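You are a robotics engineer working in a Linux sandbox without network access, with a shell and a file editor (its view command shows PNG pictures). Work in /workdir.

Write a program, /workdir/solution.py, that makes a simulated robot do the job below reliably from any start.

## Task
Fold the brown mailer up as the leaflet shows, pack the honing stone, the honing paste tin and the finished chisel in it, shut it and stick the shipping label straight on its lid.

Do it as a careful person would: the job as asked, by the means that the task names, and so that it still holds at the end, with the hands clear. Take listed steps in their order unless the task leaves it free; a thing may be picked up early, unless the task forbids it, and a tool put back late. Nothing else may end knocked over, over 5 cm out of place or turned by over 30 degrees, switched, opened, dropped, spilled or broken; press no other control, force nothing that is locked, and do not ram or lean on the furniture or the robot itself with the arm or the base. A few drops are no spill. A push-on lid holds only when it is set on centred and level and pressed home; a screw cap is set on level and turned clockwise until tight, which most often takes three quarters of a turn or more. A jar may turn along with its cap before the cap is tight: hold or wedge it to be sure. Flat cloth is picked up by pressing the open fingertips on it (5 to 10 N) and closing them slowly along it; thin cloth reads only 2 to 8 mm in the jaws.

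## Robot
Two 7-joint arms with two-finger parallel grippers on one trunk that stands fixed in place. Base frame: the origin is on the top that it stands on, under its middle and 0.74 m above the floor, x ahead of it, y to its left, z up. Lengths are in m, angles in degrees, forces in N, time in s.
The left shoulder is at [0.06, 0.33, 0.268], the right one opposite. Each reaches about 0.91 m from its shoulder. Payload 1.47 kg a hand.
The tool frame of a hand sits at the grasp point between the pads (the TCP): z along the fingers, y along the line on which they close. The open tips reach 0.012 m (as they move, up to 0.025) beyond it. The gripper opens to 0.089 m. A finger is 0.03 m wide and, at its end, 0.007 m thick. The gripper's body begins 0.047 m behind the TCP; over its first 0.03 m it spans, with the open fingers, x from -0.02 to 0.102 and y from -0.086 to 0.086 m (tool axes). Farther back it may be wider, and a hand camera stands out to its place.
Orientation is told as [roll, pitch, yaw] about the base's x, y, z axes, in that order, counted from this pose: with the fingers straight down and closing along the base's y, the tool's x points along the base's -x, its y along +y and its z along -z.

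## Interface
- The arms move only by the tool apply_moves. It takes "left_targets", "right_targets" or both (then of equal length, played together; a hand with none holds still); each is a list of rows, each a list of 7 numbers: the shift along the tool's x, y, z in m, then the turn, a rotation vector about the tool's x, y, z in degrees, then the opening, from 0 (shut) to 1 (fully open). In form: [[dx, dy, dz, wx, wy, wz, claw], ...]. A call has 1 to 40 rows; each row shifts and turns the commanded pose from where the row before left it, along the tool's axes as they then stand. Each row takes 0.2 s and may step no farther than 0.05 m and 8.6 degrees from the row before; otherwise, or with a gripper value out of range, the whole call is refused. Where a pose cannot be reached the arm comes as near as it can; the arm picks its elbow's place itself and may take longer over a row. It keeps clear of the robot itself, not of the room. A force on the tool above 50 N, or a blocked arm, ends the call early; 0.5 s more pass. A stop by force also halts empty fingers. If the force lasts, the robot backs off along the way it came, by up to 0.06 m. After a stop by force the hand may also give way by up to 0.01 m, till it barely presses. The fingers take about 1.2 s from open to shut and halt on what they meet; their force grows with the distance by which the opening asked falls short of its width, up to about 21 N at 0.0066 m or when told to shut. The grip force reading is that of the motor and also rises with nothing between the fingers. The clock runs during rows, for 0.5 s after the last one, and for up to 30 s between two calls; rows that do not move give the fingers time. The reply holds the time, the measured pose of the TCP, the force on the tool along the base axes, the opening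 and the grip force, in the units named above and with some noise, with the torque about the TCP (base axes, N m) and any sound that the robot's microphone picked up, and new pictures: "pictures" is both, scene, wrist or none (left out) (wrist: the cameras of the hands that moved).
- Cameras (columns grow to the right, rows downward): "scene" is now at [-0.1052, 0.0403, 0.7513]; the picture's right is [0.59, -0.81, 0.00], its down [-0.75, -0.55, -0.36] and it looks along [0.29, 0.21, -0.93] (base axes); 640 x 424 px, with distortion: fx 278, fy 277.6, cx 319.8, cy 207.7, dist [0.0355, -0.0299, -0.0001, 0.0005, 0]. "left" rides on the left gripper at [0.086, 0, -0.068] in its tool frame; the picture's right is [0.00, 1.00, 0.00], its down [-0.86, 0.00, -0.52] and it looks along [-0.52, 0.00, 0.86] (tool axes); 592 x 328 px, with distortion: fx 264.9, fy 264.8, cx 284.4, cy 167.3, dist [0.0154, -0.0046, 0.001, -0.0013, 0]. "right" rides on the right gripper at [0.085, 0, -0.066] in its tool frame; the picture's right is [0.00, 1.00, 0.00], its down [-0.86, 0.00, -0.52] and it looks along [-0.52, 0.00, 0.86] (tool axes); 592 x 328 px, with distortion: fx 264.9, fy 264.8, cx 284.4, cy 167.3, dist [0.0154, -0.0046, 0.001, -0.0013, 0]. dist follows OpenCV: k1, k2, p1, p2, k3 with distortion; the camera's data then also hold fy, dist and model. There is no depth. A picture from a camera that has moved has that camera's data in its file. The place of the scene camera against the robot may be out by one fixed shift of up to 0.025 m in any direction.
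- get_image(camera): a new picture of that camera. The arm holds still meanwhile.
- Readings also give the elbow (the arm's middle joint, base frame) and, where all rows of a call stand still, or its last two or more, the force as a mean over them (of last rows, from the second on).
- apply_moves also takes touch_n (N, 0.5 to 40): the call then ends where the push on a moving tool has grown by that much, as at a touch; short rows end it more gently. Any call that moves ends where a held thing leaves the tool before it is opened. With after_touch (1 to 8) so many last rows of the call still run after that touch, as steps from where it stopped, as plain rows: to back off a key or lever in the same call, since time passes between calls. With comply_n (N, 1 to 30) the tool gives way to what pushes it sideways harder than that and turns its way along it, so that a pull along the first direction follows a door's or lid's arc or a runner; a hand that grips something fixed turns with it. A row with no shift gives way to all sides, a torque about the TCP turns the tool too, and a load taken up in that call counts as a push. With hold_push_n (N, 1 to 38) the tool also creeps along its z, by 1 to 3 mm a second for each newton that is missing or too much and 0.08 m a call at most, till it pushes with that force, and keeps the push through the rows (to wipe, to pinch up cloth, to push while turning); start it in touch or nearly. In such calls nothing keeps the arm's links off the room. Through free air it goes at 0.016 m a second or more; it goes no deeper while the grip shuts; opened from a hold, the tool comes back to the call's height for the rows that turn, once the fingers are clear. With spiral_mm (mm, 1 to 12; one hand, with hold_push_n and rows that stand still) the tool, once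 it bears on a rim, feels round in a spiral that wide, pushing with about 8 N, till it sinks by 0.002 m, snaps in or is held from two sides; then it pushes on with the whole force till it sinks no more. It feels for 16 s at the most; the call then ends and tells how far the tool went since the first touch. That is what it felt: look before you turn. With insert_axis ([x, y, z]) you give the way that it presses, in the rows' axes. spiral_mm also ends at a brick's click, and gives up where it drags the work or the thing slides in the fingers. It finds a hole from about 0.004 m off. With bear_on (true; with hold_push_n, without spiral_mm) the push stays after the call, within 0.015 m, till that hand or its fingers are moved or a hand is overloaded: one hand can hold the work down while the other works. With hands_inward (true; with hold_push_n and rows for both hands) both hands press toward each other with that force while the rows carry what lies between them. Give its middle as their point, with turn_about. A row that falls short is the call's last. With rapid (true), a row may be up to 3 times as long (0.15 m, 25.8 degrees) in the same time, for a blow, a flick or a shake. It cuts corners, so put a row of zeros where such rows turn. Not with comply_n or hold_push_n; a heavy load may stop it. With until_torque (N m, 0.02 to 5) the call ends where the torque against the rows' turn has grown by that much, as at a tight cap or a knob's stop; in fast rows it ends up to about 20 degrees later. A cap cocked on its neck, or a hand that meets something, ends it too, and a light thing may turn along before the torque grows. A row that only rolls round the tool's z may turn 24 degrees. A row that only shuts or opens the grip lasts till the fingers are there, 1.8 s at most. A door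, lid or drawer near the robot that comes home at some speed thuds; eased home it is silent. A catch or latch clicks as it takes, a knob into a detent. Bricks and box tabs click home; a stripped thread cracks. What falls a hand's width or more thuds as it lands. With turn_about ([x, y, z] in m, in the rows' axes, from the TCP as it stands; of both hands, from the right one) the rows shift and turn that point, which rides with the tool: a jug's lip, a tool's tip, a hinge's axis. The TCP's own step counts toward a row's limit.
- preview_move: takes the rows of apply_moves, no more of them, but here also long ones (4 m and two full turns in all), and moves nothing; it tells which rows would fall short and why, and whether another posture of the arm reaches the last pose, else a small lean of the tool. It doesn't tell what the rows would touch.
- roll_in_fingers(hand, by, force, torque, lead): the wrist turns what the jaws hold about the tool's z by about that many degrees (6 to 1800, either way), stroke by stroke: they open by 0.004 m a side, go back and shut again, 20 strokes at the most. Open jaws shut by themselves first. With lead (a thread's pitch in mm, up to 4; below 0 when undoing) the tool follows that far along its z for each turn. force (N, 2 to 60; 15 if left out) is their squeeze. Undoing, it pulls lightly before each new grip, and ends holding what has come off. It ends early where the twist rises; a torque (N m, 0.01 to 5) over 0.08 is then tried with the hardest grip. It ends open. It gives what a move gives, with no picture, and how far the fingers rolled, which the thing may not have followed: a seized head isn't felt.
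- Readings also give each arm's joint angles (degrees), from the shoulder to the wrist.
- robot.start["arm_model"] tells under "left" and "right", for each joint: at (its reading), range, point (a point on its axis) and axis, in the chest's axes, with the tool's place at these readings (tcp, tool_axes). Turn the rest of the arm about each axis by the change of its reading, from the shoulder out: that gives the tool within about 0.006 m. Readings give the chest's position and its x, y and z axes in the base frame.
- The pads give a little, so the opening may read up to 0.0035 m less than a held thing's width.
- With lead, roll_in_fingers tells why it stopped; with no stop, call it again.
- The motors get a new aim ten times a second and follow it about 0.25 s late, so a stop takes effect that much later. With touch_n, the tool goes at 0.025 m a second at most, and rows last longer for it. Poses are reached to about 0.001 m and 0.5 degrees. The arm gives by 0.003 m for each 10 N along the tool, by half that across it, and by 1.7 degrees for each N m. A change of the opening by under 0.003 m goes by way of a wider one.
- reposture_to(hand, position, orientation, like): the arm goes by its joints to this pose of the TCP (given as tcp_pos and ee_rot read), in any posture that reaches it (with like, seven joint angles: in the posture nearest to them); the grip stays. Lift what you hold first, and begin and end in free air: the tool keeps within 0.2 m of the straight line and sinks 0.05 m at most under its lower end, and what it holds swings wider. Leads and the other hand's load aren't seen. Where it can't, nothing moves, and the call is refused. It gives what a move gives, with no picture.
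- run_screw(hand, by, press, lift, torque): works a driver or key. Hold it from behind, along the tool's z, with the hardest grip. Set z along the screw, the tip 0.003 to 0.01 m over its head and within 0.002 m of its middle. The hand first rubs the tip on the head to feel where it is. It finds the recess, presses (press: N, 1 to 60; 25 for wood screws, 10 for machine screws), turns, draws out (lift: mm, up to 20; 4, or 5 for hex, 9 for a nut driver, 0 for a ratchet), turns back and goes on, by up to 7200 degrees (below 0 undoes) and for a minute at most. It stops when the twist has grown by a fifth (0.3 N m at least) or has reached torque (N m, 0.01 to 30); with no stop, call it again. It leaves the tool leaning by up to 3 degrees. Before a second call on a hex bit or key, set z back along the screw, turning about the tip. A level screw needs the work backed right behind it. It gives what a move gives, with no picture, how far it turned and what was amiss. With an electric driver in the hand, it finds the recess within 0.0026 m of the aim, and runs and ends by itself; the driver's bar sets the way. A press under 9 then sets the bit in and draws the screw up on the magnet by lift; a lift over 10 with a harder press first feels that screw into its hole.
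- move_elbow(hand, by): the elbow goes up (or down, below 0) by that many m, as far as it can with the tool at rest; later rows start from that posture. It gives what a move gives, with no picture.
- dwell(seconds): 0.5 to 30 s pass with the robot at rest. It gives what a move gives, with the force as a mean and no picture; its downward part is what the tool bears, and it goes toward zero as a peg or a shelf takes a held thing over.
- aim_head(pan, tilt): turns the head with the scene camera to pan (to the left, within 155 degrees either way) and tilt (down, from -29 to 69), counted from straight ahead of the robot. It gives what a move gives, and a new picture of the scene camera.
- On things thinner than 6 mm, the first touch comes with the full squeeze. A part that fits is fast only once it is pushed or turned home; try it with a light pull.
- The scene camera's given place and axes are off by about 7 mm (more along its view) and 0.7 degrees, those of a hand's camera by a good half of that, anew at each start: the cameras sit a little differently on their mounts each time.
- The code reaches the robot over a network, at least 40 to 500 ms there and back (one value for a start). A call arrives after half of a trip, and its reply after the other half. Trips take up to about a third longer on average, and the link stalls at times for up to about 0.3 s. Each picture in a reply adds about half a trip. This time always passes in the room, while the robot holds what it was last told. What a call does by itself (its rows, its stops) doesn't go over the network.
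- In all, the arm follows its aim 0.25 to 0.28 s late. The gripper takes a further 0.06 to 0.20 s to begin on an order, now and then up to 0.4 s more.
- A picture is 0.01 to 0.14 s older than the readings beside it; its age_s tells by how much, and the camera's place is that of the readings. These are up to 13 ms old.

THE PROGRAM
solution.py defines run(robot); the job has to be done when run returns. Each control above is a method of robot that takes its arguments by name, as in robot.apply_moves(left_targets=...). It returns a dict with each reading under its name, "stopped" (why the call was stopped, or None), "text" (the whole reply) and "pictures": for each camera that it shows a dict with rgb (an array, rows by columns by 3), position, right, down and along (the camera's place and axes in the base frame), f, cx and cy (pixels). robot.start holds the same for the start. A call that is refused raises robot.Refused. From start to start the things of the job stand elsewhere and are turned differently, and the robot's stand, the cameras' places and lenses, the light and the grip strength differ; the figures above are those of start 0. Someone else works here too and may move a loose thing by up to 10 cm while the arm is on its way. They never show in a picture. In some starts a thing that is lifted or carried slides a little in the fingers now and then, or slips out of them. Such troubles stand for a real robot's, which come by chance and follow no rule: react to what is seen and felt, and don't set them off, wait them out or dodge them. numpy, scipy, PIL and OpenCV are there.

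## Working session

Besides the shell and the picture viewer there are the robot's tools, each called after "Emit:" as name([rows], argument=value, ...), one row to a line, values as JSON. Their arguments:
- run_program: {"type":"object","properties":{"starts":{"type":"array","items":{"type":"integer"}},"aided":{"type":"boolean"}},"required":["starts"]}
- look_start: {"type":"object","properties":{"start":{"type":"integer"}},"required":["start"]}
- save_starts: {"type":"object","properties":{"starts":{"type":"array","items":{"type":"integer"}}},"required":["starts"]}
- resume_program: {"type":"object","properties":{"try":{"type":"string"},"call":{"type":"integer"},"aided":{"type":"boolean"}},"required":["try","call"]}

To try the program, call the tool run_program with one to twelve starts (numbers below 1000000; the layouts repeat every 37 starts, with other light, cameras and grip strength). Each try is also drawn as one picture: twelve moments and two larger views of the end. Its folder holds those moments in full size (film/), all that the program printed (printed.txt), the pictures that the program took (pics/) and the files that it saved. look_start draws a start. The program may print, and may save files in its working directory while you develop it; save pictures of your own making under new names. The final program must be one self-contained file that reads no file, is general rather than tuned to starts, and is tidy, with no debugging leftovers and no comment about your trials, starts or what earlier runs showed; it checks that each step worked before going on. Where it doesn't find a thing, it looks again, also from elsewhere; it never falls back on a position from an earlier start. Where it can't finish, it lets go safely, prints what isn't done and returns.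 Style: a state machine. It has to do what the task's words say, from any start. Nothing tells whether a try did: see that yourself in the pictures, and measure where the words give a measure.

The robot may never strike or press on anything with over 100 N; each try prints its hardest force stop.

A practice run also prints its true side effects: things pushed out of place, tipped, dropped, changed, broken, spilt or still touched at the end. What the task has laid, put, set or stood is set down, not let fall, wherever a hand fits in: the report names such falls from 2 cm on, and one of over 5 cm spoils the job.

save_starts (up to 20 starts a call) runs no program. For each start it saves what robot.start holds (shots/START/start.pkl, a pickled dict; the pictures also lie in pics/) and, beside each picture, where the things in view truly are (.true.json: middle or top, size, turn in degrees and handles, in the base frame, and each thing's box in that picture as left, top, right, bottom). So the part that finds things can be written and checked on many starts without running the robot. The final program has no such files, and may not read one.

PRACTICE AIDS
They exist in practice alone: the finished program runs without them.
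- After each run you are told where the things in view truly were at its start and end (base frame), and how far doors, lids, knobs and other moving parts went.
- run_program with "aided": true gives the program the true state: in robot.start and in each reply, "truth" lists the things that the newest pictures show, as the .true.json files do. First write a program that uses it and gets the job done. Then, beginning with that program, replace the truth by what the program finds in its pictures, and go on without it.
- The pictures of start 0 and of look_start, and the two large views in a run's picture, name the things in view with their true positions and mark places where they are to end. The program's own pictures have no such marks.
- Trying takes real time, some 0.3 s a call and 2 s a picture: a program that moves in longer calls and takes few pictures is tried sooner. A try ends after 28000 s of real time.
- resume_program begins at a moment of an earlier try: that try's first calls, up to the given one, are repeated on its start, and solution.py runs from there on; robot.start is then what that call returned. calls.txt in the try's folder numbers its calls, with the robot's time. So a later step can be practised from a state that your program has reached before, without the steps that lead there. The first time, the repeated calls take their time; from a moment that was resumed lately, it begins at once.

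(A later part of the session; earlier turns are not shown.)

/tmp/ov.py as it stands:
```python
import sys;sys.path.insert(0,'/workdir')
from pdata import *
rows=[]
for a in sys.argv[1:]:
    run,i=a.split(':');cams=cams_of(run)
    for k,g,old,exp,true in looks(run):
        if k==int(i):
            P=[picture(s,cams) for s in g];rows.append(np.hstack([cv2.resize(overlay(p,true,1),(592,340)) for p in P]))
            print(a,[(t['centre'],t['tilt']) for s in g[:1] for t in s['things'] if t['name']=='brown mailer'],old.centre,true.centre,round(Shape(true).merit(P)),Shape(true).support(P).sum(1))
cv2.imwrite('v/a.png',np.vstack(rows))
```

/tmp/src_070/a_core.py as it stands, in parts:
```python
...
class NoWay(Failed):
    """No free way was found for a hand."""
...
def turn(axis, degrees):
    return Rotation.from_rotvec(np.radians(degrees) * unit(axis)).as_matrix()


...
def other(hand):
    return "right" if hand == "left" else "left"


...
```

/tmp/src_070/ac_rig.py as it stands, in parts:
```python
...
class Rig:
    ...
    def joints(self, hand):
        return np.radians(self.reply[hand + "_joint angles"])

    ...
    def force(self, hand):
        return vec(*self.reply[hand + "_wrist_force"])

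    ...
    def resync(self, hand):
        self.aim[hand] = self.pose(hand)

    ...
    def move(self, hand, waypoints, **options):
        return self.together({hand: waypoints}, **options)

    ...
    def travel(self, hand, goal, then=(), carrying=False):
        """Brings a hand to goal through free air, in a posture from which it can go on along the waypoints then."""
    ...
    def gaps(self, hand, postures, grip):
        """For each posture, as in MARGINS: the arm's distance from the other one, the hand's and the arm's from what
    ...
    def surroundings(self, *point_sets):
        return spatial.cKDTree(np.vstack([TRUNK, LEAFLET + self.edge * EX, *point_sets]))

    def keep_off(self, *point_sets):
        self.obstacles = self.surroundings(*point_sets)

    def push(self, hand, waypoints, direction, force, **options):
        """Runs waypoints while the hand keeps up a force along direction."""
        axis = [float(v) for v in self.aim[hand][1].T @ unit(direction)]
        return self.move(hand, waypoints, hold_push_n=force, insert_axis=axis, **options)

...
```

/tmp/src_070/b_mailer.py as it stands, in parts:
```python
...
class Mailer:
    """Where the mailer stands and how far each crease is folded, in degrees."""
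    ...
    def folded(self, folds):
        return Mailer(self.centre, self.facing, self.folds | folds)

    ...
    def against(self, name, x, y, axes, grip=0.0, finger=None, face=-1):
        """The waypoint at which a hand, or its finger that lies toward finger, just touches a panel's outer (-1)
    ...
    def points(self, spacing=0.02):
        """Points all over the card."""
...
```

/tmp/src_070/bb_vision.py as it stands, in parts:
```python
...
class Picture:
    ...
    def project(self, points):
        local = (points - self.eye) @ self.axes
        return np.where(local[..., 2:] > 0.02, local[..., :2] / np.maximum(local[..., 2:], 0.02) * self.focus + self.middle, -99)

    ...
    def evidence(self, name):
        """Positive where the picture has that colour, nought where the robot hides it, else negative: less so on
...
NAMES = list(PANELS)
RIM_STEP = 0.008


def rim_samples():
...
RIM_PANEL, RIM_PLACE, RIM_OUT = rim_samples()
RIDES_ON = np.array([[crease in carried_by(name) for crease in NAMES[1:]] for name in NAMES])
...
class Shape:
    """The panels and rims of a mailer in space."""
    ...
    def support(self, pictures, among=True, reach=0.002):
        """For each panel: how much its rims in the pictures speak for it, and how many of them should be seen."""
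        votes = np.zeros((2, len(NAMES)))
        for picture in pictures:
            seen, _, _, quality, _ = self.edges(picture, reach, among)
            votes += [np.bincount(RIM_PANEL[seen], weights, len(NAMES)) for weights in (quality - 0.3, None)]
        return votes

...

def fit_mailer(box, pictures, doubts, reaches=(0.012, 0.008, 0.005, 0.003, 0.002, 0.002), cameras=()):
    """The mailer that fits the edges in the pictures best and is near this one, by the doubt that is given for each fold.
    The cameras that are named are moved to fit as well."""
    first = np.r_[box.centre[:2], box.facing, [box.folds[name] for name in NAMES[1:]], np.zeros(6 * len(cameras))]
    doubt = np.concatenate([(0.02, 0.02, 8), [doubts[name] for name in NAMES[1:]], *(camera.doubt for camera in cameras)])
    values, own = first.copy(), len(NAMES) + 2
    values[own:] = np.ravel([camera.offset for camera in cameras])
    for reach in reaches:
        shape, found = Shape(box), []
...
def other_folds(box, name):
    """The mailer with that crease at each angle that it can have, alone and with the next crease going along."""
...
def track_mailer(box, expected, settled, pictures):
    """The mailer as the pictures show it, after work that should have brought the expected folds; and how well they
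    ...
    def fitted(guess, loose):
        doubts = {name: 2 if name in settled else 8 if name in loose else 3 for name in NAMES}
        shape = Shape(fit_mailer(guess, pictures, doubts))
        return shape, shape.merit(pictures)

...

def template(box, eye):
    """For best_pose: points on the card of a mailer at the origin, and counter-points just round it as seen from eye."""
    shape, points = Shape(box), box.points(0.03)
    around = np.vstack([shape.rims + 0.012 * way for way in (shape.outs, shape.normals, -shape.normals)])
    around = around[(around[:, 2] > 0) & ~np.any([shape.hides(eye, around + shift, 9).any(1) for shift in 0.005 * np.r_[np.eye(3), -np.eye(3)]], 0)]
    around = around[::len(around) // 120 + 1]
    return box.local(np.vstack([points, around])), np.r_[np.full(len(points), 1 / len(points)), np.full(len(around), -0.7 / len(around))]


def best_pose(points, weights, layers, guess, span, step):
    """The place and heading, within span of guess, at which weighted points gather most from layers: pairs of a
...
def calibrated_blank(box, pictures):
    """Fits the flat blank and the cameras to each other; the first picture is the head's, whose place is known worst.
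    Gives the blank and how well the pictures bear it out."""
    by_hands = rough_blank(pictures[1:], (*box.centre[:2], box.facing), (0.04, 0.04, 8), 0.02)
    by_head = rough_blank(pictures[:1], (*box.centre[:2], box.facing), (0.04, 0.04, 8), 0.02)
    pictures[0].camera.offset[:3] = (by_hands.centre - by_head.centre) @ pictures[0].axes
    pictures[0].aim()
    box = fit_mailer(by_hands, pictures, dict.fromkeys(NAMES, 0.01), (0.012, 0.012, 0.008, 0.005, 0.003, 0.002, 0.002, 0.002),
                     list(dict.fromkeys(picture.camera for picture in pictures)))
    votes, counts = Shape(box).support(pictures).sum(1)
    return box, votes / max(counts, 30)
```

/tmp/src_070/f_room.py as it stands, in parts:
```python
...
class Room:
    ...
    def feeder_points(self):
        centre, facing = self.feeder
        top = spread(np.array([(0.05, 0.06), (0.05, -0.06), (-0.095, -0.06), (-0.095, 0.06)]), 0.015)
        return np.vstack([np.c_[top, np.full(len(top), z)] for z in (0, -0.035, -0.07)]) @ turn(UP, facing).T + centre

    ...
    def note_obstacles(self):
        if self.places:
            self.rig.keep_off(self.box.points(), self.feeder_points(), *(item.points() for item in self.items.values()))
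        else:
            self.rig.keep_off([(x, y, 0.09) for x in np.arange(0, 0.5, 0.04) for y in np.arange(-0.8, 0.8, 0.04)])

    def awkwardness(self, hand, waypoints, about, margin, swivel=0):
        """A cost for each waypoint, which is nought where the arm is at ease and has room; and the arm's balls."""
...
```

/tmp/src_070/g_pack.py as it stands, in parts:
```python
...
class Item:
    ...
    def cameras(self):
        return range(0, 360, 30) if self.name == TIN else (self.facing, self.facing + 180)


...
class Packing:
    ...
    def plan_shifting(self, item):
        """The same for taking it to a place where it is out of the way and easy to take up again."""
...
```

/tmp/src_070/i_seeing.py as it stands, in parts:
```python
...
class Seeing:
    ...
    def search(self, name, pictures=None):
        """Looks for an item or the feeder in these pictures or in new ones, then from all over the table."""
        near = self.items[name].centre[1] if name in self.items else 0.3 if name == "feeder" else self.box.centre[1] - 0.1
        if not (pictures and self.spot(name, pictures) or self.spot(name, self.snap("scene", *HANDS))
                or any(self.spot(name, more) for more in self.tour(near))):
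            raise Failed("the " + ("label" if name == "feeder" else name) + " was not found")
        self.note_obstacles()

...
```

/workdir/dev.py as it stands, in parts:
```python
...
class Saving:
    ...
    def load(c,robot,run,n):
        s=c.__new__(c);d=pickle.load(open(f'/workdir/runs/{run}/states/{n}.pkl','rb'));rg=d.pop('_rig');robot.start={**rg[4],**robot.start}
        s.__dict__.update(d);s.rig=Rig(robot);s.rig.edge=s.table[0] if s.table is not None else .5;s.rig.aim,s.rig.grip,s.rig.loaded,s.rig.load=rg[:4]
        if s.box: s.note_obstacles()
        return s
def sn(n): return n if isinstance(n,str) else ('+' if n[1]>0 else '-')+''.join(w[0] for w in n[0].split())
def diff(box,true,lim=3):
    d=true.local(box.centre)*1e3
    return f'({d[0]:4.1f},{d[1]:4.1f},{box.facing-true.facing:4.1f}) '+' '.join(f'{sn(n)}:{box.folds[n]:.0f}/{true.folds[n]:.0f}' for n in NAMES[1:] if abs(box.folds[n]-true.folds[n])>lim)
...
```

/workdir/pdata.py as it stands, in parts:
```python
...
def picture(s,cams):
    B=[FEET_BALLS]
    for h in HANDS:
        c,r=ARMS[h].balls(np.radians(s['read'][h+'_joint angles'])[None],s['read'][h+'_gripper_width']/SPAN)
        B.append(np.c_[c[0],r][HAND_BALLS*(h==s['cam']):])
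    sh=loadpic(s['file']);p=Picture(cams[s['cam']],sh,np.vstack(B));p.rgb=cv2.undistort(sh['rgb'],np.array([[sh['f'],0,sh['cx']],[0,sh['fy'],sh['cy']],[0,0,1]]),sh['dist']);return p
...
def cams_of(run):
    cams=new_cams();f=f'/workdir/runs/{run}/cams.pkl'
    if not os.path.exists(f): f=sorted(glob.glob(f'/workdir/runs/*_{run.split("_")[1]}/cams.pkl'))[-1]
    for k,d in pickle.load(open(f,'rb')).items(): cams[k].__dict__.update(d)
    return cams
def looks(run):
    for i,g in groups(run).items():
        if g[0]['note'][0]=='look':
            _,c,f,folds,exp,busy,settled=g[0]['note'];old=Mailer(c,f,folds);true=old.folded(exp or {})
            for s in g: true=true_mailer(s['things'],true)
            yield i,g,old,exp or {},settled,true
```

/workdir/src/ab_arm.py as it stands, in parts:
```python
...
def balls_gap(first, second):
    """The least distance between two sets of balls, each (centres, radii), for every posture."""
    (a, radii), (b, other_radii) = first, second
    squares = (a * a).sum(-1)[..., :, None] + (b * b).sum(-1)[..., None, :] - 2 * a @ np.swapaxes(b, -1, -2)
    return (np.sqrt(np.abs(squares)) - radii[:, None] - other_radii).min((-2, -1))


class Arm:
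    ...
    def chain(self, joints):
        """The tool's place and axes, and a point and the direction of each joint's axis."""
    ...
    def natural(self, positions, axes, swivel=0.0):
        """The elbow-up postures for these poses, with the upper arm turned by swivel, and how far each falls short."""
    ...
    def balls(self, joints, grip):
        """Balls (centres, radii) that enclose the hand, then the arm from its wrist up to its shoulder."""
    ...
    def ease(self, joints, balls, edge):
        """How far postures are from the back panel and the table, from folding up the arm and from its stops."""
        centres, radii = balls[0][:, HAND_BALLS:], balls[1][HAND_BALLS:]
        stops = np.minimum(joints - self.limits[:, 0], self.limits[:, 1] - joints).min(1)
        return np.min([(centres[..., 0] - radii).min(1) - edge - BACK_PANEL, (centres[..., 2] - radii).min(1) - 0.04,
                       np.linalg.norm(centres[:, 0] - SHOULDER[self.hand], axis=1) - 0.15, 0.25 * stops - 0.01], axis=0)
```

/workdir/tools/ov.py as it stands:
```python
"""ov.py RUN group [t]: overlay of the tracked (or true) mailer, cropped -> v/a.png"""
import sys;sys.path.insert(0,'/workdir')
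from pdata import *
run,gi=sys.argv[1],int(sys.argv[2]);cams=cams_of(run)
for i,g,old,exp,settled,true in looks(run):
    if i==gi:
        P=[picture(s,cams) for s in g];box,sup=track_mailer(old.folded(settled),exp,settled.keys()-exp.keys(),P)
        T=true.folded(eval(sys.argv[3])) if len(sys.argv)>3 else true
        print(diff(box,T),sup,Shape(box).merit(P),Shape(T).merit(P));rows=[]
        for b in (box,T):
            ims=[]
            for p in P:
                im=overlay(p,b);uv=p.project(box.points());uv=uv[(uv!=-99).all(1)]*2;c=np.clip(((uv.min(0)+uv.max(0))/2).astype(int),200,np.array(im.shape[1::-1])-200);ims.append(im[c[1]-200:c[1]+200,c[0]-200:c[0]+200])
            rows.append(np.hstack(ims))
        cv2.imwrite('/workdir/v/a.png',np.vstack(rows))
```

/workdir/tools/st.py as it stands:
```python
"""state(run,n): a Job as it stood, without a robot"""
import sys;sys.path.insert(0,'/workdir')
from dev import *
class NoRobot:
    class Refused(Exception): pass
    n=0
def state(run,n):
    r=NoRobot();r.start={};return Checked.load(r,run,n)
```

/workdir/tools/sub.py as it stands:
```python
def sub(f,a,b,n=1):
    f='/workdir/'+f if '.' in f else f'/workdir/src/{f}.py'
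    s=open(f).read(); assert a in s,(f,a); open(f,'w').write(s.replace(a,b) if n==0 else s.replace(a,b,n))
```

```bash
cd /workdir; cat > /tmp/t3.py <<'EOF'
import sys;sys.path.insert(0,'/workdir');sys.path.insert(0,'/workdir/tools')
from st import *
j=state('070_start6',493);R=pickle.load(open('/workdir/runs/070_start6/rec.pkl','rb'));j.tries['pack',CHISEL]=1
it=j.items[CHISEL];print(it.centre,it.facing)
box=j.box
opts=[]
for cam in it.cameras():
    g=it.grip(cam,0,.28);about=j.rig.surroundings(j.feeder_points())
    for sw in (0,25,-25): print(cam,sw,j.awkwardness('right',[g],about,.01,sw)[0],np.degrees(j.rig.arms['right'].natural(g[0][None],g[1][None],sw)[0]).round())
P=j.plan_shifting(it)
for p in P: print(round(p[0],2),p[1],p[4].centre,p[4].facing)
_,hand,grip,laid,goal=P[0];rig=j.rig
rig.reply={**rig.reply,**R[502][2]};[rig.resync(h) for h in HANDS];rig.grip['right']=0
rig.load[hand]=(it.points()-it.height/2*UP-grip[0])@grip[1];j.items.pop(CHISEL);j.note_obstacles()
def call(name,**k):
    print(name,np.round(k.get('position',0),3),np.round(k.get('orientation',0)),np.round(k.get('like',0)))
    if name=='reposture_to':
        q=np.linspace(rig.joints(hand),np.radians(k['like']),8);print(rig.arms[hand].chain(q)[0].round(3));print(rig.gaps(hand,q,0).round(3))
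    raise SystemExit
rig.call=call;print(np.degrees(rig.arms[hand].limits).round().tolist())
rig.travel(hand,(laid[0]+.035*UP,laid[1],0),[laid],True)
EOF
python /tmp/t3.py; grep -h "refus" runs/0[56]*/log.txt | cut -c1-150 | sort | uniq -c
```

```text
[ 0.1725 -0.4879  0.    ] 382.03877595092604
382.03877595092604 0 [11.3506] [[-62. -35.   0. 181.  -0.  30. -84.]]
382.03877595092604 25 [11.8651] [[-74. -36.  25. 181.  28.  32. -99.]]
382.03877595092604 -25 [11.3488] [[-50. -36. -25. 181. -28.  32. -68.]]
562.038775950926 0 [11.3506] [[-62. -35.   0. 181.  -0.  30.  96.]]
562.038775950926 25 [11.8651] [[-74. -36.  25. 181.  28.  32.  81.]]
562.038775950926 -25 [11.3488] [[-50. -36. -25. 181. -28.  32. 112.]]
0.24 right [ 0.21 -0.58  0.  ] 180.0
0.25 right [ 0.21 -0.58  0.  ] 180.0
11.77 left [ 0.21  -0.005  0.   ] 0.0
12.06 left [ 0.21  -0.005  0.   ] 0.0
[[-175.0, 175.0], [-116.0, 118.0], [-175.0, 175.0], [-3.0, 181.0], [-175.0, 175.0], [-95.0, 178.0], [-175.0, 175.0]]
reposture_to [ 0.198 -0.55   0.177] [ -12.  -19. -124.] [-50. -33.   9. 156. -17.  67. -89.]
[[ 0.163 -0.492  0.069]
 [ 0.171 -0.502  0.083]
 [ 0.177 -0.512  0.097]
 [ 0.183 -0.521  0.112]
 [ 0.188 -0.529  0.128]
 [ 0.192 -0.537  0.144]
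 [ 0.195 -0.543  0.16 ]
 [ 0.198 -0.55   0.177]]
[[0.348 0.031 0.063 0.035]
 [0.348 0.037 0.072 0.044]
 [0.347 0.04  0.081 0.053]
 [0.347 0.043 0.09  0.063]
 [0.346 0.049 0.099 0.072]
 [0.345 0.059 0.338 0.082]
 [0.343 0.076 0.354 0.091]
 [0.342 0.094 0.37  0.1  ]]
```

```bash
cd /workdir; for s in 2 6 20 34 17; do grep "press:2[0-9]*" runs/070_start$s/log.txt | grep -v "stopped in row . (.* touch" | python -c "
import sys,re
o=''
for l in sys.stdin:
    n=re.search(r'press:(\d+)',l)[1];F=re.findall(r' ([lr])\[([^\]]*)\] F=\[([^\]]*)\]',l)
    o+=('\n' if n=='279' and prev!='279' else ' ') if o else '';prev=n
    o+=';'.join(f[0]+'('+f[2].replace(' ','')+')' for f in F)
print(o)"; done | cut -c1-150
```

```text
r(-3.3,-4.6,15.1) r(-3.5,-9.9,26.2) r(-2.5,1.5,23.3) r(-5.0,0.9,25.8)
r(-3.7,-1.9,11.8) r(-5.6,-4.2,18.1) r(-0.6,0.7,17.2)
r(-1.6,-1.9,11.0) r(-6.6,-7.3,24.0) l(0.5,3.5,0.1);r(0.5,-0.8,20.3)
l(-5.9,0.5,13.6) l(-9.5,0.3,23.7) l(-0.7,-0.3,19.7)
l(0.5,0.6,23.8);r(-4.4,-4.9,14.9) l(0.1,0.5,21.6);r(-8.6,-9.0,23.9) l(-0.1,0.8,21.5);r(-0.1,0.4,20.1)
r(-1.9,-3.7,6.5) l(0.8,0.6,-2.9);r(-2.9,-3.4,10.6) l(0.1,1.8,-2.6);r(0.2,0.4,9.7)
l(-1.7,6.1,14.8) l(-3.0,8.7,27.8) l(-4.5,3.5,24.4) l(-7.0,-0.4,24.6)
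l(-2.7,2.1,10.0) l(-5.3,4.5,18.0) l(-2.2,0.7,17.2) l(0.6,-1.4,19.6)
l(-1.5,2.8,10.1) l(-5.0,3.6,18.4) l(-0.1,0.4,16.9)
r(-5.4,1.3,13.0) r(-10.2,2.5,22.1) r(1.7,-0.7,20.5)
l(-1.9,4.5,14.7) l(-3.9,7.3,21.9) l(-0.2,1.0,20.9)
l(-3.0,1.7,12.4) l(-5.3,5.2,23.2) l(-0.2,-0.1,19.3)
r(-2.2,-4.4,14.2) r(-6.2,-9.9,27.1) r(-5.9,-0.5,24.3)
r(-3.0,-1.8,10.6) r(-5.3,-4.2,20.1) r(0.7,-1.3,16.3)
r(-4.5,-2.5,12.9) r(-5.8,-5.6,21.6) l(-0.5,2.5,0.1);r(-1.4,-0.3,21.0)
l(-2.4,-0.1,9.9) l(-7.8,-0.2,22.9) l(-0.7,-0.9,21.7)
l(-0.2,0.0,20.5);r(-3.2,-3.7,14.4) l(0.7,0.3,21.1);r(-5.9,-8.1,24.1) l(0.1,0.6,20.4);r(-1.5,0.8,19.6)
l(1.7,0.8,-2.0);r(-1.8,-1.7,8.0) l(1.5,-0.2,-2.5);r(-2.7,-4.9,11.9) l(1.3,0.1,-3.3);r(-0.2,0.8,11.1)
r(-1.7,-4.1,13.1) r(0.5,0.0,1.5)  r(-0.3,-4.7,14.7) r(-1.5,-8.3,25.8) r(-4.0,-3.1,25.1)
r(-2.3,-1.2,9.9) r(-6.2,-2.3,17.7) r(-0.5,0.0,17.9)
r(-3.9,-4.1,12.8) l(0.5,2.9,0.1);r(-6.9,-7.8,24.3) l(0.1,3.8,-0.5);r(0.3,-0.8,20.5)
l(-2.3,-0.1,11.2) l(-7.4,-0.1,24.0) l(-1.4,-0.3,20.6)
l(-0.1,0.3,21.1);r(-3.8,-4.2,13.2) l(0.7,0.3,20.1);r(-7.4,-6.6,22.6) l(0.3,0.5,21.7);r(-1.0,-1.3,19.0)
r(-0.4,-1.6,6.0) l(0.4,0.7,-3.2);r(-1.5,-4.9,12.2) l(-0.2,0.4,-3.0);r(-0.1,-0.4,10.5)
r(-1.8,-6.9,15.2) r(-2.9,-10.8,28.3) r(-4.4,0.1,24.3)
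l(-2.3,1.4,9.3) l(-4.0,1.0,17.2) l(-0.5,-2.3,19.2) l(-0.5,-1.3,19.7)
l(-1.3,2.0,8.9) l(-4.4,1.7,19.7) l(-1.2,-0.8,17.1)
l(-1.2,1.6,9.5) l(-4.9,3.3,19.7) l(-0.4,-1.9,16.9)
l(-2.5,0.5,10.0) l(-4.8,-0.3,17.8) l(0.3,-1.2,17.3)
```

```bash
cd /workdir
cat > /tmp/e3.py <<'EOF'
import sys;sys.path.insert(0,'/workdir/tools')
from sub import sub
# arm
sub('ab_arm','''        for _ in range(12):
            _, now, _, directions = self.chain(joints)
            joints[:, 6] += np.arctan2((np.cross(now, axes, axis=-2).sum(-1) * directions[:, 6]).sum(1),
                                       (now * axes)[..., :2].sum((1, 2)))
''','''        for number in range(11):
            if number < 5:
                _, now, _, directions = self.chain(joints)
                joints[:, 6] += np.arctan2((np.cross(now, axes, axis=-2).sum(-1) * directions[:, 6]).sum(1),
                                           (now * axes)[..., :2].sum((1, 2)))
''')
# rig
sub('ac_rig','''            except self.robot.Refused as refusal:
                raise NoWay("the " + hand + " arm refused a move: " + str(refusal)) from None
''','''            except self.robot.Refused:
                places, axes = self.arms[hand].chain(np.linspace(self.joints(hand), posture, 16)[1:-1])[:2]
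                self.move(hand, [*zip(places, axes), pose], carrying=carrying)
                return
''')
sub('ac_rig','''"""Goes straight to a posture, joint by joint."""''','''"""Goes straight to a posture, joint by joint; where the robot will not, the hand takes that way in rows."""''')
sub('ac_rig','''        about = np.minimum(about, centres[:, :-UPPER_ARM_BALLS, 2]) - radii[:-UPPER_ARM_BALLS]
        return np.stack([balls_gap((centres, radii), self.balls(other(hand))), about[:, :split].min(1), about[:, split:].min(1),
                         arm.ease(postures, balls, self.edge)], 1)''','''        about = np.minimum(about, centres[:, :-UPPER_ARM_BALLS, 2]) - radii[:-UPPER_ARM_BALLS]
        hard = self.hard.query(balls[0][:, :HAND_BALLS], distance_upper_bound=0.15)[0] - balls[1][:HAND_BALLS] - 0.008
        return np.stack([balls_gap((centres, radii), self.balls(other(hand))), about[:, :split].min(1),
                         np.c_[about[:, split:], hard].min(1), arm.ease(postures, balls, self.edge)], 1)''')
sub('ac_rig','''    def keep_off(self, *point_sets):
        self.obstacles = self.surroundings(*point_sets)
''','''    def keep_off(self, *point_sets, hard=np.zeros((0, 3))):
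        """Notes what stands about. A hand at its work may touch these, but not the hard one."""
        self.obstacles, self.hard = self.surroundings(*point_sets), spatial.cKDTree(hard)
''')
sub('ac_rig','''        for part in (0.55, 1):
            self.push(hand, STILL * 3, -UP, part * force, bear_on=True)
        for _ in range(2):
            askew = self.force(hand) * vec(1, 1, 0) + bias
            if np.linalg.norm(askew) > 2:
                self.push(hand, [(self.aim[hand][0] + 0.00055 * askew,)] + STILL * 2, -UP, force, bear_on=True)''','''        self.push(hand, STILL * 3, -UP, force / 2, bear_on=True)
        for ahead, wanted in ((1.7, 0), (1, bias), (1, bias)):
            askew = ahead * self.force(hand) * vec(1, 1, 0) + wanted
            if ahead > 1 or np.linalg.norm(askew) > 2:
                self.push(hand, [(self.aim[hand][0] + 0.00055 * part * askew,) for part in (0.5, 1, 1)], -UP, force, bear_on=True)''')
# mailer
sub('b_mailer','''    """Where the mailer stands and how far each crease is folded, in degrees."""

    def __init__(self, centre, facing, folds=None):
        self.centre, self.facing = vec(centre[0], centre[1], 0), facing
''','''    """Where the mailer stands and how far each crease is folded, in degrees. The weight of its lid can tip it over
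    backward: when tipped is 1, it lies on its back wall."""

    def __init__(self, centre, facing, folds=None, tipped=0):
        self.centre, self.facing, self.tipped = vec(centre[0], centre[1], 0), facing, tipped
''')
sub('b_mailer','''        self.frames = {"base": (np.stack([self.x, self.y, UP], 1), self.centre + CARD / 2 * UP)}
''','''        rotation = np.stack([self.x, self.y, UP], 1) @ turn(-EY, tipped * self.folds["back"])
        self.frames = {"base": (rotation, self.at(BACK, 0, CARD / 2) - BACK * rotation[:, 0])}
''')
sub('b_mailer','''        return Mailer(self.centre, self.facing, self.folds | folds)

    def moved(self, centre, facing):
        return Mailer(centre, facing, self.folds)
''','''        return Mailer(self.centre, self.facing, self.folds | folds, self.tipped)

    def moved(self, centre, facing):
        return Mailer(centre, facing, self.folds, self.tipped)

    def rocked(self, tipped):
        return Mailer(self.centre, self.facing, self.folds, tipped)
''')
sub('b_mailer','''def arc(outward''','''def seen_from(points, poses):
    """Points as a thing at each of these poses sees them."""
    return (points - (poses * vec(1, 1, 0))[:, None]) @ Rotation.from_euler("z", poses[:, 2:], degrees=True).as_matrix()


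def arc(outward''')
# vision
sub('bb_vision','''        folds = (np.cross(axes, rims[:, None] - pivots) * across[:, None]).sum(2) * RIDES_ON[RIM_PANEL[seen]]
''','''        riding = RIDES_ON[RIM_PANEL[seen]] - self.box.tipped * np.array([name == "back" for name in NAMES[1:]])
        folds = (np.cross(axes, rims[:, None] - pivots) * across[:, None]).sum(2) * riding
''')
sub('bb_vision','dict(zip(NAMES[1:], values[3:own])))','dict(zip(NAMES[1:], values[3:own])), box.tipped)')
sub('bb_vision','''        """For each panel: how much its rims in the pictures speak for it, and how many of them should be seen."""''','''        """For each panel: how much its rims in the pictures speak for it, and how many of them should be seen.
        Rims that fall on one spot of a picture share a vote."""''')
sub('bb_vision','''            votes += [np.bincount(RIM_PANEL[seen], weights, len(NAMES)) for weights in (quality - 0.3, None)]
''','''            pixels = picture.project(self.rims[seen])
            shares = 1 / np.maximum(0, 1 - spatial.distance.cdist(pixels, pixels) / 3).sum(1)
            votes += [np.bincount(RIM_PANEL[seen], weights, len(NAMES)) for weights in (shares * (quality - 0.3), shares)]
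''')
sub('bb_vision','''        before, (votes, counts) = merit, shape.support(pictures)
''','''        before, (votes, counts) = merit, shape.support(pictures)
        if votes.sum() < 0.25 * counts.sum() and may_tip:
            shape, merit = max((shape, merit), fitted(box.folded(expected).rocked(1 - box.tipped), expected), key=lambda fit: fit[1])
            votes, counts = shape.support(pictures)
''')
sub('bb_vision','def track_mailer(box, expected, settled, pictures):','def track_mailer(box, expected, settled, pictures, may_tip=False):')
EOF
python /tmp/e3.py; cat > tools/ev.py <<'EOF'
"""ev.py [-a] RUN...: tracker against truth on the looks of runs (default only looks with expected folds)"""
import sys;sys.path.insert(0,'/workdir')
import os;os.environ['OMP_NUM_THREADS']='1';os.environ['OPENBLAS_NUM_THREADS']='1'
from pdata import *
cv2.setNumThreads(1)
from multiprocessing import Pool
def one(arg):
    run,*only=arg.split(':');cams=cams_of(run);o=[];S=[]
    for i,g,old,exp,settled,true in looks(run):
        if (str(i) not in only[0].split(',')) if only else (not exp and '-a' not in sys.argv): continue
        P=[picture(s,cams) for s in g];t=time.process_time();b0=old.folded(settled)
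        box,sup=track_mailer(b0,exp,settled.keys()-exp.keys(),P,True);S.append(sup)
        tl=[t['tilt'] for s in g for t in s['things'] if t['name']=='brown mailer']
        bad=any(abs(box.folds[n]-true.folds[n])>6 for n in NAMES[1:]) or np.linalg.norm(box.centre-true.centre)>.004 or box.tipped or only
        if bad: o.append(f'  {i} {time.process_time()-t:.1f}s sup {sup:.2f} tip {box.tipped}/{tl[:1]} '+diff(box,true,5))
    return f'{run} n={len(S)} min sup {np.sort(S)[:3].round(2)} med {np.median(S):.2f}\n'+'\n'.join(o)
if __name__=='__main__':
    with Pool(2) as p:
        for r in p.imap(one,[a for a in sys.argv[1:] if a[0]!='-']): print(r,flush=True)
EOF
time python tools/ev.py 070_start2 070_start6 070_start20 070_start34 070_start17 070_start34:31
```

```text
070_start2 n=21 min sup [0.26 0.28 0.28] med 0.35
  15 2.3s sup 0.45 tip 0/[0] ( 0.9,-0.5,-0.2) lid:10/3
  29 4.9s sup 0.33 tip 0/[0] ( 1.6,-1.6,-0.2) back:49/55
  34 2.4s sup 0.37 tip 0/[0] ( 0.6,-0.4,-0.0) -be:90/82
  71 5.6s sup 0.44 tip 0/[0] (-0.4,-0.8, 0.1) lid:87/95 tuck:57/84
070_start6 n=19 min sup [0.23 0.26 0.28] med 0.35
  12 2.5s sup 0.41 tip 0/[1] (-0.6,-1.0, 0.1) lid:10/3
  31 2.5s sup 0.33 tip 0/[1] (-0.9,-0.3,-0.1) +w:22/1
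  35 3.5s sup 0.32 tip 0/[0] (-1.0,-1.1,-0.1) +w:5/13
070_start20 n=22 min sup [0.21 0.27 0.27] med 0.32
  15 3.4s sup 0.43 tip 0/[0] ( 0.4,-0.0,-0.1) lid:9/3
  17 2.7s sup 0.49 tip 0/[0] ( 0.7, 0.2,-0.1) lid:9/3
  25 3.5s sup 0.29 tip 0/[0] (-0.1,-0.2, 0.1) back:45/53 lid:21/15
  30 4.3s sup 0.32 tip 0/[1] (-0.9,-0.4,-0.2) +w:-1/20 -w:9/1
  31 2.3s sup 0.33 tip 0/[1] (-0.2,-0.4,-0.1) -w:9/1
  35 2.5s sup 0.29 tip 0/[0] ( 0.3, 0.8, 0.2) -be:90/82
  42 3.1s sup 0.21 tip 0/[0] ( 0.0, 0.9, 0.1) +t:12/6 +i:12/6
070_start34 n=25 min sup [-0.05  0.26  0.26] med 0.32
  10 1.2s sup 0.34 tip 0/[0] (-1.6, 0.8, 0.2) +be:81/0
  11 2.2s sup 0.41 tip 0/[0] (-0.1, 0.5, 0.1) +be:-11/0
  24 2.2s sup 0.32 tip 0/[0] (-0.4, 0.9, 0.1) +w:16/0
  27 3.7s sup 0.32 tip 0/[0] ( 0.3, 0.1, 0.0) back:49/55 +w:3/12
  28 3.7s sup 0.29 tip 0/[0] ( 0.7, 0.4, 0.2) back:42/51 -w:8/1
  30 12.3s sup -0.05 tip 0/[50] (-21.6,-4.2, 0.8) back:16/52 lid:14/8 +o:73/-0 +w:64/7 -o:94/7 -w:28/1
  52 2.2s sup 0.36 tip 0/[0] (-0.9, 0.4, 0.2) -be:92/83
  53 1.6s sup 0.26 tip 0/[0] (-1.0, 0.5, 0.2) -be:92/84
  67 1.8s sup 0.28 tip 0/[0] (-1.0, 0.7, 0.1) -w:71/87
  96 3.1s sup 0.45 tip 0/[0] (-1.0, 0.1, 0.0) lid:88/96 tuck:89/83 -w:87/93
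070_start17 n=9 min sup [0.32 0.33 0.33] med 0.41
  12 1.4s sup 0.33 tip 0/[0] (-0.2, 0.8, 0.1) tuck:25/0
  13 1.4s sup 0.42 tip 0/[0] ( 1.4, 0.1,-0.0) tuck:-1/25
  38 10.0s sup 0.42 tip 1/[16] ( 4.7, 0.5, 0.3) back:16/69 lid:5/11
  41 0.9s sup 0.35 tip 0/[10] ( 2.9, 1.4, 0.3) front:65/56 back:0/11 +fe:-37/-31
  43 6.0s sup 0.41 tip 0/[10] ( 2.3, 1.4, 0.2) front:41/56 back:15/24 -fe:1/-34
  45 7.8s sup 0.32 tip 0/[22] ( 6.7, 0.1,-0.2) front:66/49 back:1/23 lid:9/3 -fe:1/-34 -t:-7/-0
070_start34 n=1 min sup [-0.25] med -0.25
  31 17.8s sup -0.25 tip 0/[52] (-9.5, 3.8, 2.1) front:67/87 back:18/84 lid:7/16 tuck:-5/1 +be:91/85 +o:78/0 +w:66/7 -o:90/1 -w:57/6
real	2m30.063s
user	4m50.350s
sys	0m1.489s
```

```bash
cd /workdir; cat > /tmp/t4.py <<'EOF'
import sys;sys.path.insert(0,'/workdir')
from pdata import *
run,gi=sys.argv[1],int(sys.argv[2]);cams=cams_of(run)
for i,g,old,exp,settled,true in looks(run):
    if i==gi:
        P=[picture(s,cams) for s in g];box,sup=track_mailer(old.folded(settled),exp,settled.keys()-exp.keys(),P)
        T=box.folded(eval(sys.argv[3]));T=fit_mailer(T,P,dict.fromkeys(NAMES,1),(.003,.002,.002));print(diff(box,T,1))
        for p in P:
            a,b=Shape(box).support([p]),Shape(T).support([p]);print([(sn(n),a[:,k].round(1).tolist(),b[:,k].round(1).tolist()) for k,n in enumerate(NAMES) if abs(a[0,k]-b[0,k])>.8],round(Shape(box).merit([p])-a[0].sum()-Shape(T).merit([p])+b[0].sum(),1))
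EOF
python /tmp/t4.py 070_start34 67 "{('wing',-1):84}"; python /tmp/t4.py 070_start34 28 "{'back':51,('wing',-1):1,('wing',1):0,'lid':10.4}"; python tools/ov.py 070_start34 28 "{'back':51,('wing',-1):1,('wing',1):0,'lid':10.4}"
```

```text
( 0.0,-0.0,-0.0) -w:71/84
[('-w', [1.9, 7.6], [0.5, 10.9])] 0.0
[] -0.1
[('-w', [3.4, 25.4], [7.4, 27.9])] 0.0
( 0.3, 0.2,-0.0) back:42/50 lid:22/10 +w:10/0 -w:9/1
[('lid', [3.1, 13.1], [-0.7, 32.2]), ('tuck', [3.4, 14.0], [4.4, 16.0]), ('-w', [2.0, 7.0], [2.9, 9.5])] -0.1
[('-be', [2.5, 10.0], [7.0, 10.0])] -1.4
[('+be', [5.1, 19.0], [9.2, 19.0])] -1.3
( 0.7, 0.4, 0.2) back:42/51 lid:22/10 +w:10/0 -w:9/1 0.28582915514525564 845.9547835137284 840.4085140173333
```

View /workdir/v/a.png

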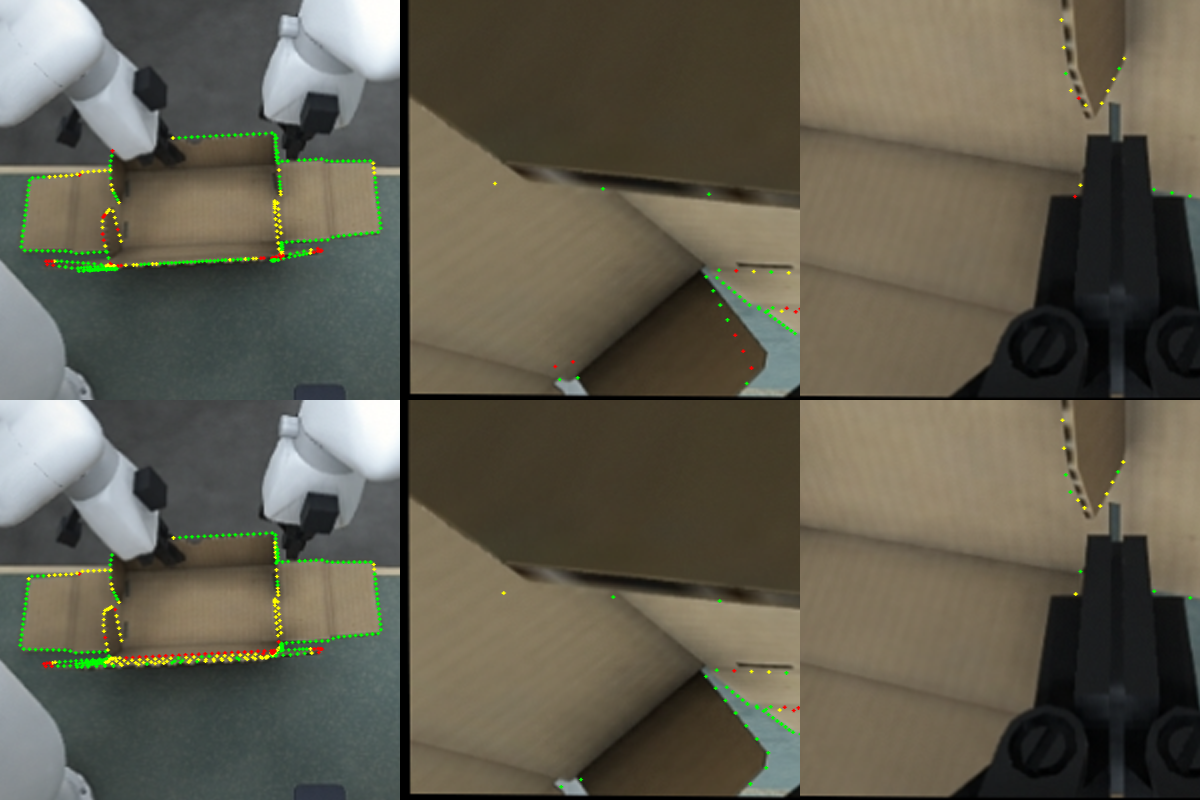

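```bash
cd /workdir; cat > /tmp/e4.py <<'EOF'
import sys;sys.path.insert(0,'/workdir/tools')
from sub import sub
s=open('/workdir/src/bb_vision.py').read()
a=s.index('def track_mailer(');b=s.index('def template(')
s=s[:a]+'''def track_mailer(box, expected, settled, pictures, may_tip=False):
    """The mailer as the pictures show it, after work that should have brought the expected folds; and how well they
    bear it out. Other folds are tried for those creases, and for any that the pictures speak against."""
    def fitted(guess, loose=expected, reaches=FAR_TO_NEAR):
        doubts = {name: 2 if name in settled else 8 if name in loose else 3 for name in NAMES}
        shape = Shape(fit_mailer(guess, pictures, doubts, reaches))
        return shape.merit(pictures), shape.box, *shape.support(pictures)

    def best(*fits):
        return max(fits, key=lambda fit: fit[0])

    def relocated(guess):
        pose = best_pose(*template(guess, pictures[0].eye - guess.centre), [(picture, picture.evidence("card")) for picture in pictures],
                         (*box.centre[:2], box.facing), (0.12, 0.12, 40), 0.03)[0]
        return guess.moved(pose[:2], pose[2])

    guesses = [box.folded(expected)]
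    merit, seen, votes, counts = fitted(guesses[0])
    close = fitted(guesses[0].moved(seen.centre, seen.facing), reaches=FAR_TO_NEAR[2:])
    merit, seen, votes, counts = best((merit - 2, seen, votes, counts), close)
    if may_tip and (box.tipped or votes.sum() < 0.25 * counts.sum()):
        guesses.append(box.folded({"back": min(box.folds["back"], 55)}).rocked(1 - box.tipped))
        merit, seen, votes, counts = best((merit, seen, votes, counts), fitted(guesses[1], ["back"]))
    for _ in range(2):
        before = merit
        if votes.sum() < 0.12 * counts.sum():
            merit, seen, votes, counts = best((merit, seen, votes, counts), *(fitted(relocated(guess)) for guess in guesses))
        for name, riders in zip(NAMES[1:], RIDES_ON.T):
            if name in expected or (name not in settled and votes[riders].sum() < 0.12 * (counts[riders].sum() - 8)):
                among = riders[RIM_PANEL] | bool(seen.tipped)
                guess = max(other_folds(seen, name), key=lambda trial: Shape(trial).merit(pictures, among, 0.004))
                if abs(guess.folds[name] - seen.folds[name]) > 4:
                    trial = fitted(guess, [*expected, name], FAR_TO_NEAR[2:])
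                    if trial[0] > merit + 4:
                        merit, seen, votes, counts = trial
        if merit == before:
            break
        guesses = [seen]
    return seen, votes.sum() / max(counts.sum(), 30)


'''+s[b:]
s=s.replace('reaches=(0.012, 0.008, 0.005, 0.003, 0.002, 0.002), cameras','reaches, cameras')
s=s.replace('RIM_STEP = 0.008\n','RIM_STEP = 0.008\nFAR_TO_NEAR = 0.012, 0.008, 0.005, 0.003, 0.002, 0.002      # how far from a rim its edge is looked for, round by round\n')
s=s.replace('(0.012, 0.012, 0.008, 0.005, 0.003, 0.002, 0.002, 0.002),','(0.012, *FAR_TO_NEAR, 0.002),')
open('/workdir/src/bb_vision.py','w').write(s)
sub('tools/ev.py',"        P=[picture","""        flat={n:0 for n in NAMES[1:] if n not in exp and n not in('front','back','lid') and (abs(true.folds[n])<3 or n[0]=='wing' and true.folds[n]<30) and n not in settled};settled=settled|flat;true=true.folded(flat)
        if exp.get('back')==55: exp['back']=52
        P=[picture""")
EOF
python /tmp/e4.py; time python tools/ev.py 070_start2 070_start6 070_start20 070_start34 070_start17:26,32,38,39,40
```

```text
070_start2 n=21 min sup [0.26 0.28 0.28] med 0.34
  15 2.6s sup 0.45 tip 0/[0] ( 1.1,-0.6,-0.2) lid:10/3
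  34 2.4s sup 0.34 tip 0/[0] ( 0.5,-0.2,-0.1) -be:90/82
  71 5.9s sup 0.45 tip 0/[0] (-0.3,-0.8, 0.1) lid:87/95 tuck:58/84
070_start6 n=19 min sup [0.23 0.27 0.27] med 0.34
  12 2.5s sup 0.40 tip 0/[1] (-0.6,-0.9, 0.1) lid:11/3
  30 4.1s sup 0.27 tip 0/[1] (-0.5,-0.5, 0.1) -fe:-41/-32
070_start20 n=22 min sup [0.21 0.27 0.27] med 0.32
  15 2.8s sup 0.41 tip 0/[0] ( 0.6, 0.2,-0.1) lid:10/3
  17 2.9s sup 0.49 tip 0/[0] ( 0.8, 0.3,-0.1) lid:9/3
  35 2.5s sup 0.30 tip 0/[0] ( 0.3, 0.9, 0.2) -be:90/82
070_start34 n=25 min sup [0.26 0.26 0.27] med 0.32
  28 4.6s sup 0.30 tip 0/[0] ( 0.4, 0.3, 0.2) lid:10/22
  30 6.0s sup 0.43 tip 1/[50] (26.6, 0.3, 0.7) 
  52 2.4s sup 0.35 tip 0/[0] (-0.9, 0.5, 0.2) -be:93/83
  53 1.5s sup 0.26 tip 0/[0] (-0.9, 0.3, 0.1) -be:92/84
  96 3.6s sup 0.42 tip 0/[0] (-1.0, 0.1, 0.1) tuck:90/83 -w:87/93
070_start17 n=5 min sup [0.24 0.31 0.42] med 0.42
  26 0.5s sup 0.43 tip 0/[0] ( 0.2, 0.7, 0.1) 
  32 0.5s sup 0.45 tip 0/[0] ( 0.6, 0.5, 0.1) 
  38 17.8s sup 0.42 tip 1/[16] ( 4.7, 0.5, 0.3) back:16/69 lid:5/11
  39 2.9s sup 0.24 tip 0/[20] ( 5.3, 0.8, 0.1) -fe:10/-34
  40 3.4s sup 0.31 tip 0/[10] ( 1.6, 1.2, 0.1) +fe:-40/-31 -fe:-28/-34
real	2m15.317s
user	4m8.426s
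sys	0m0.931s
```

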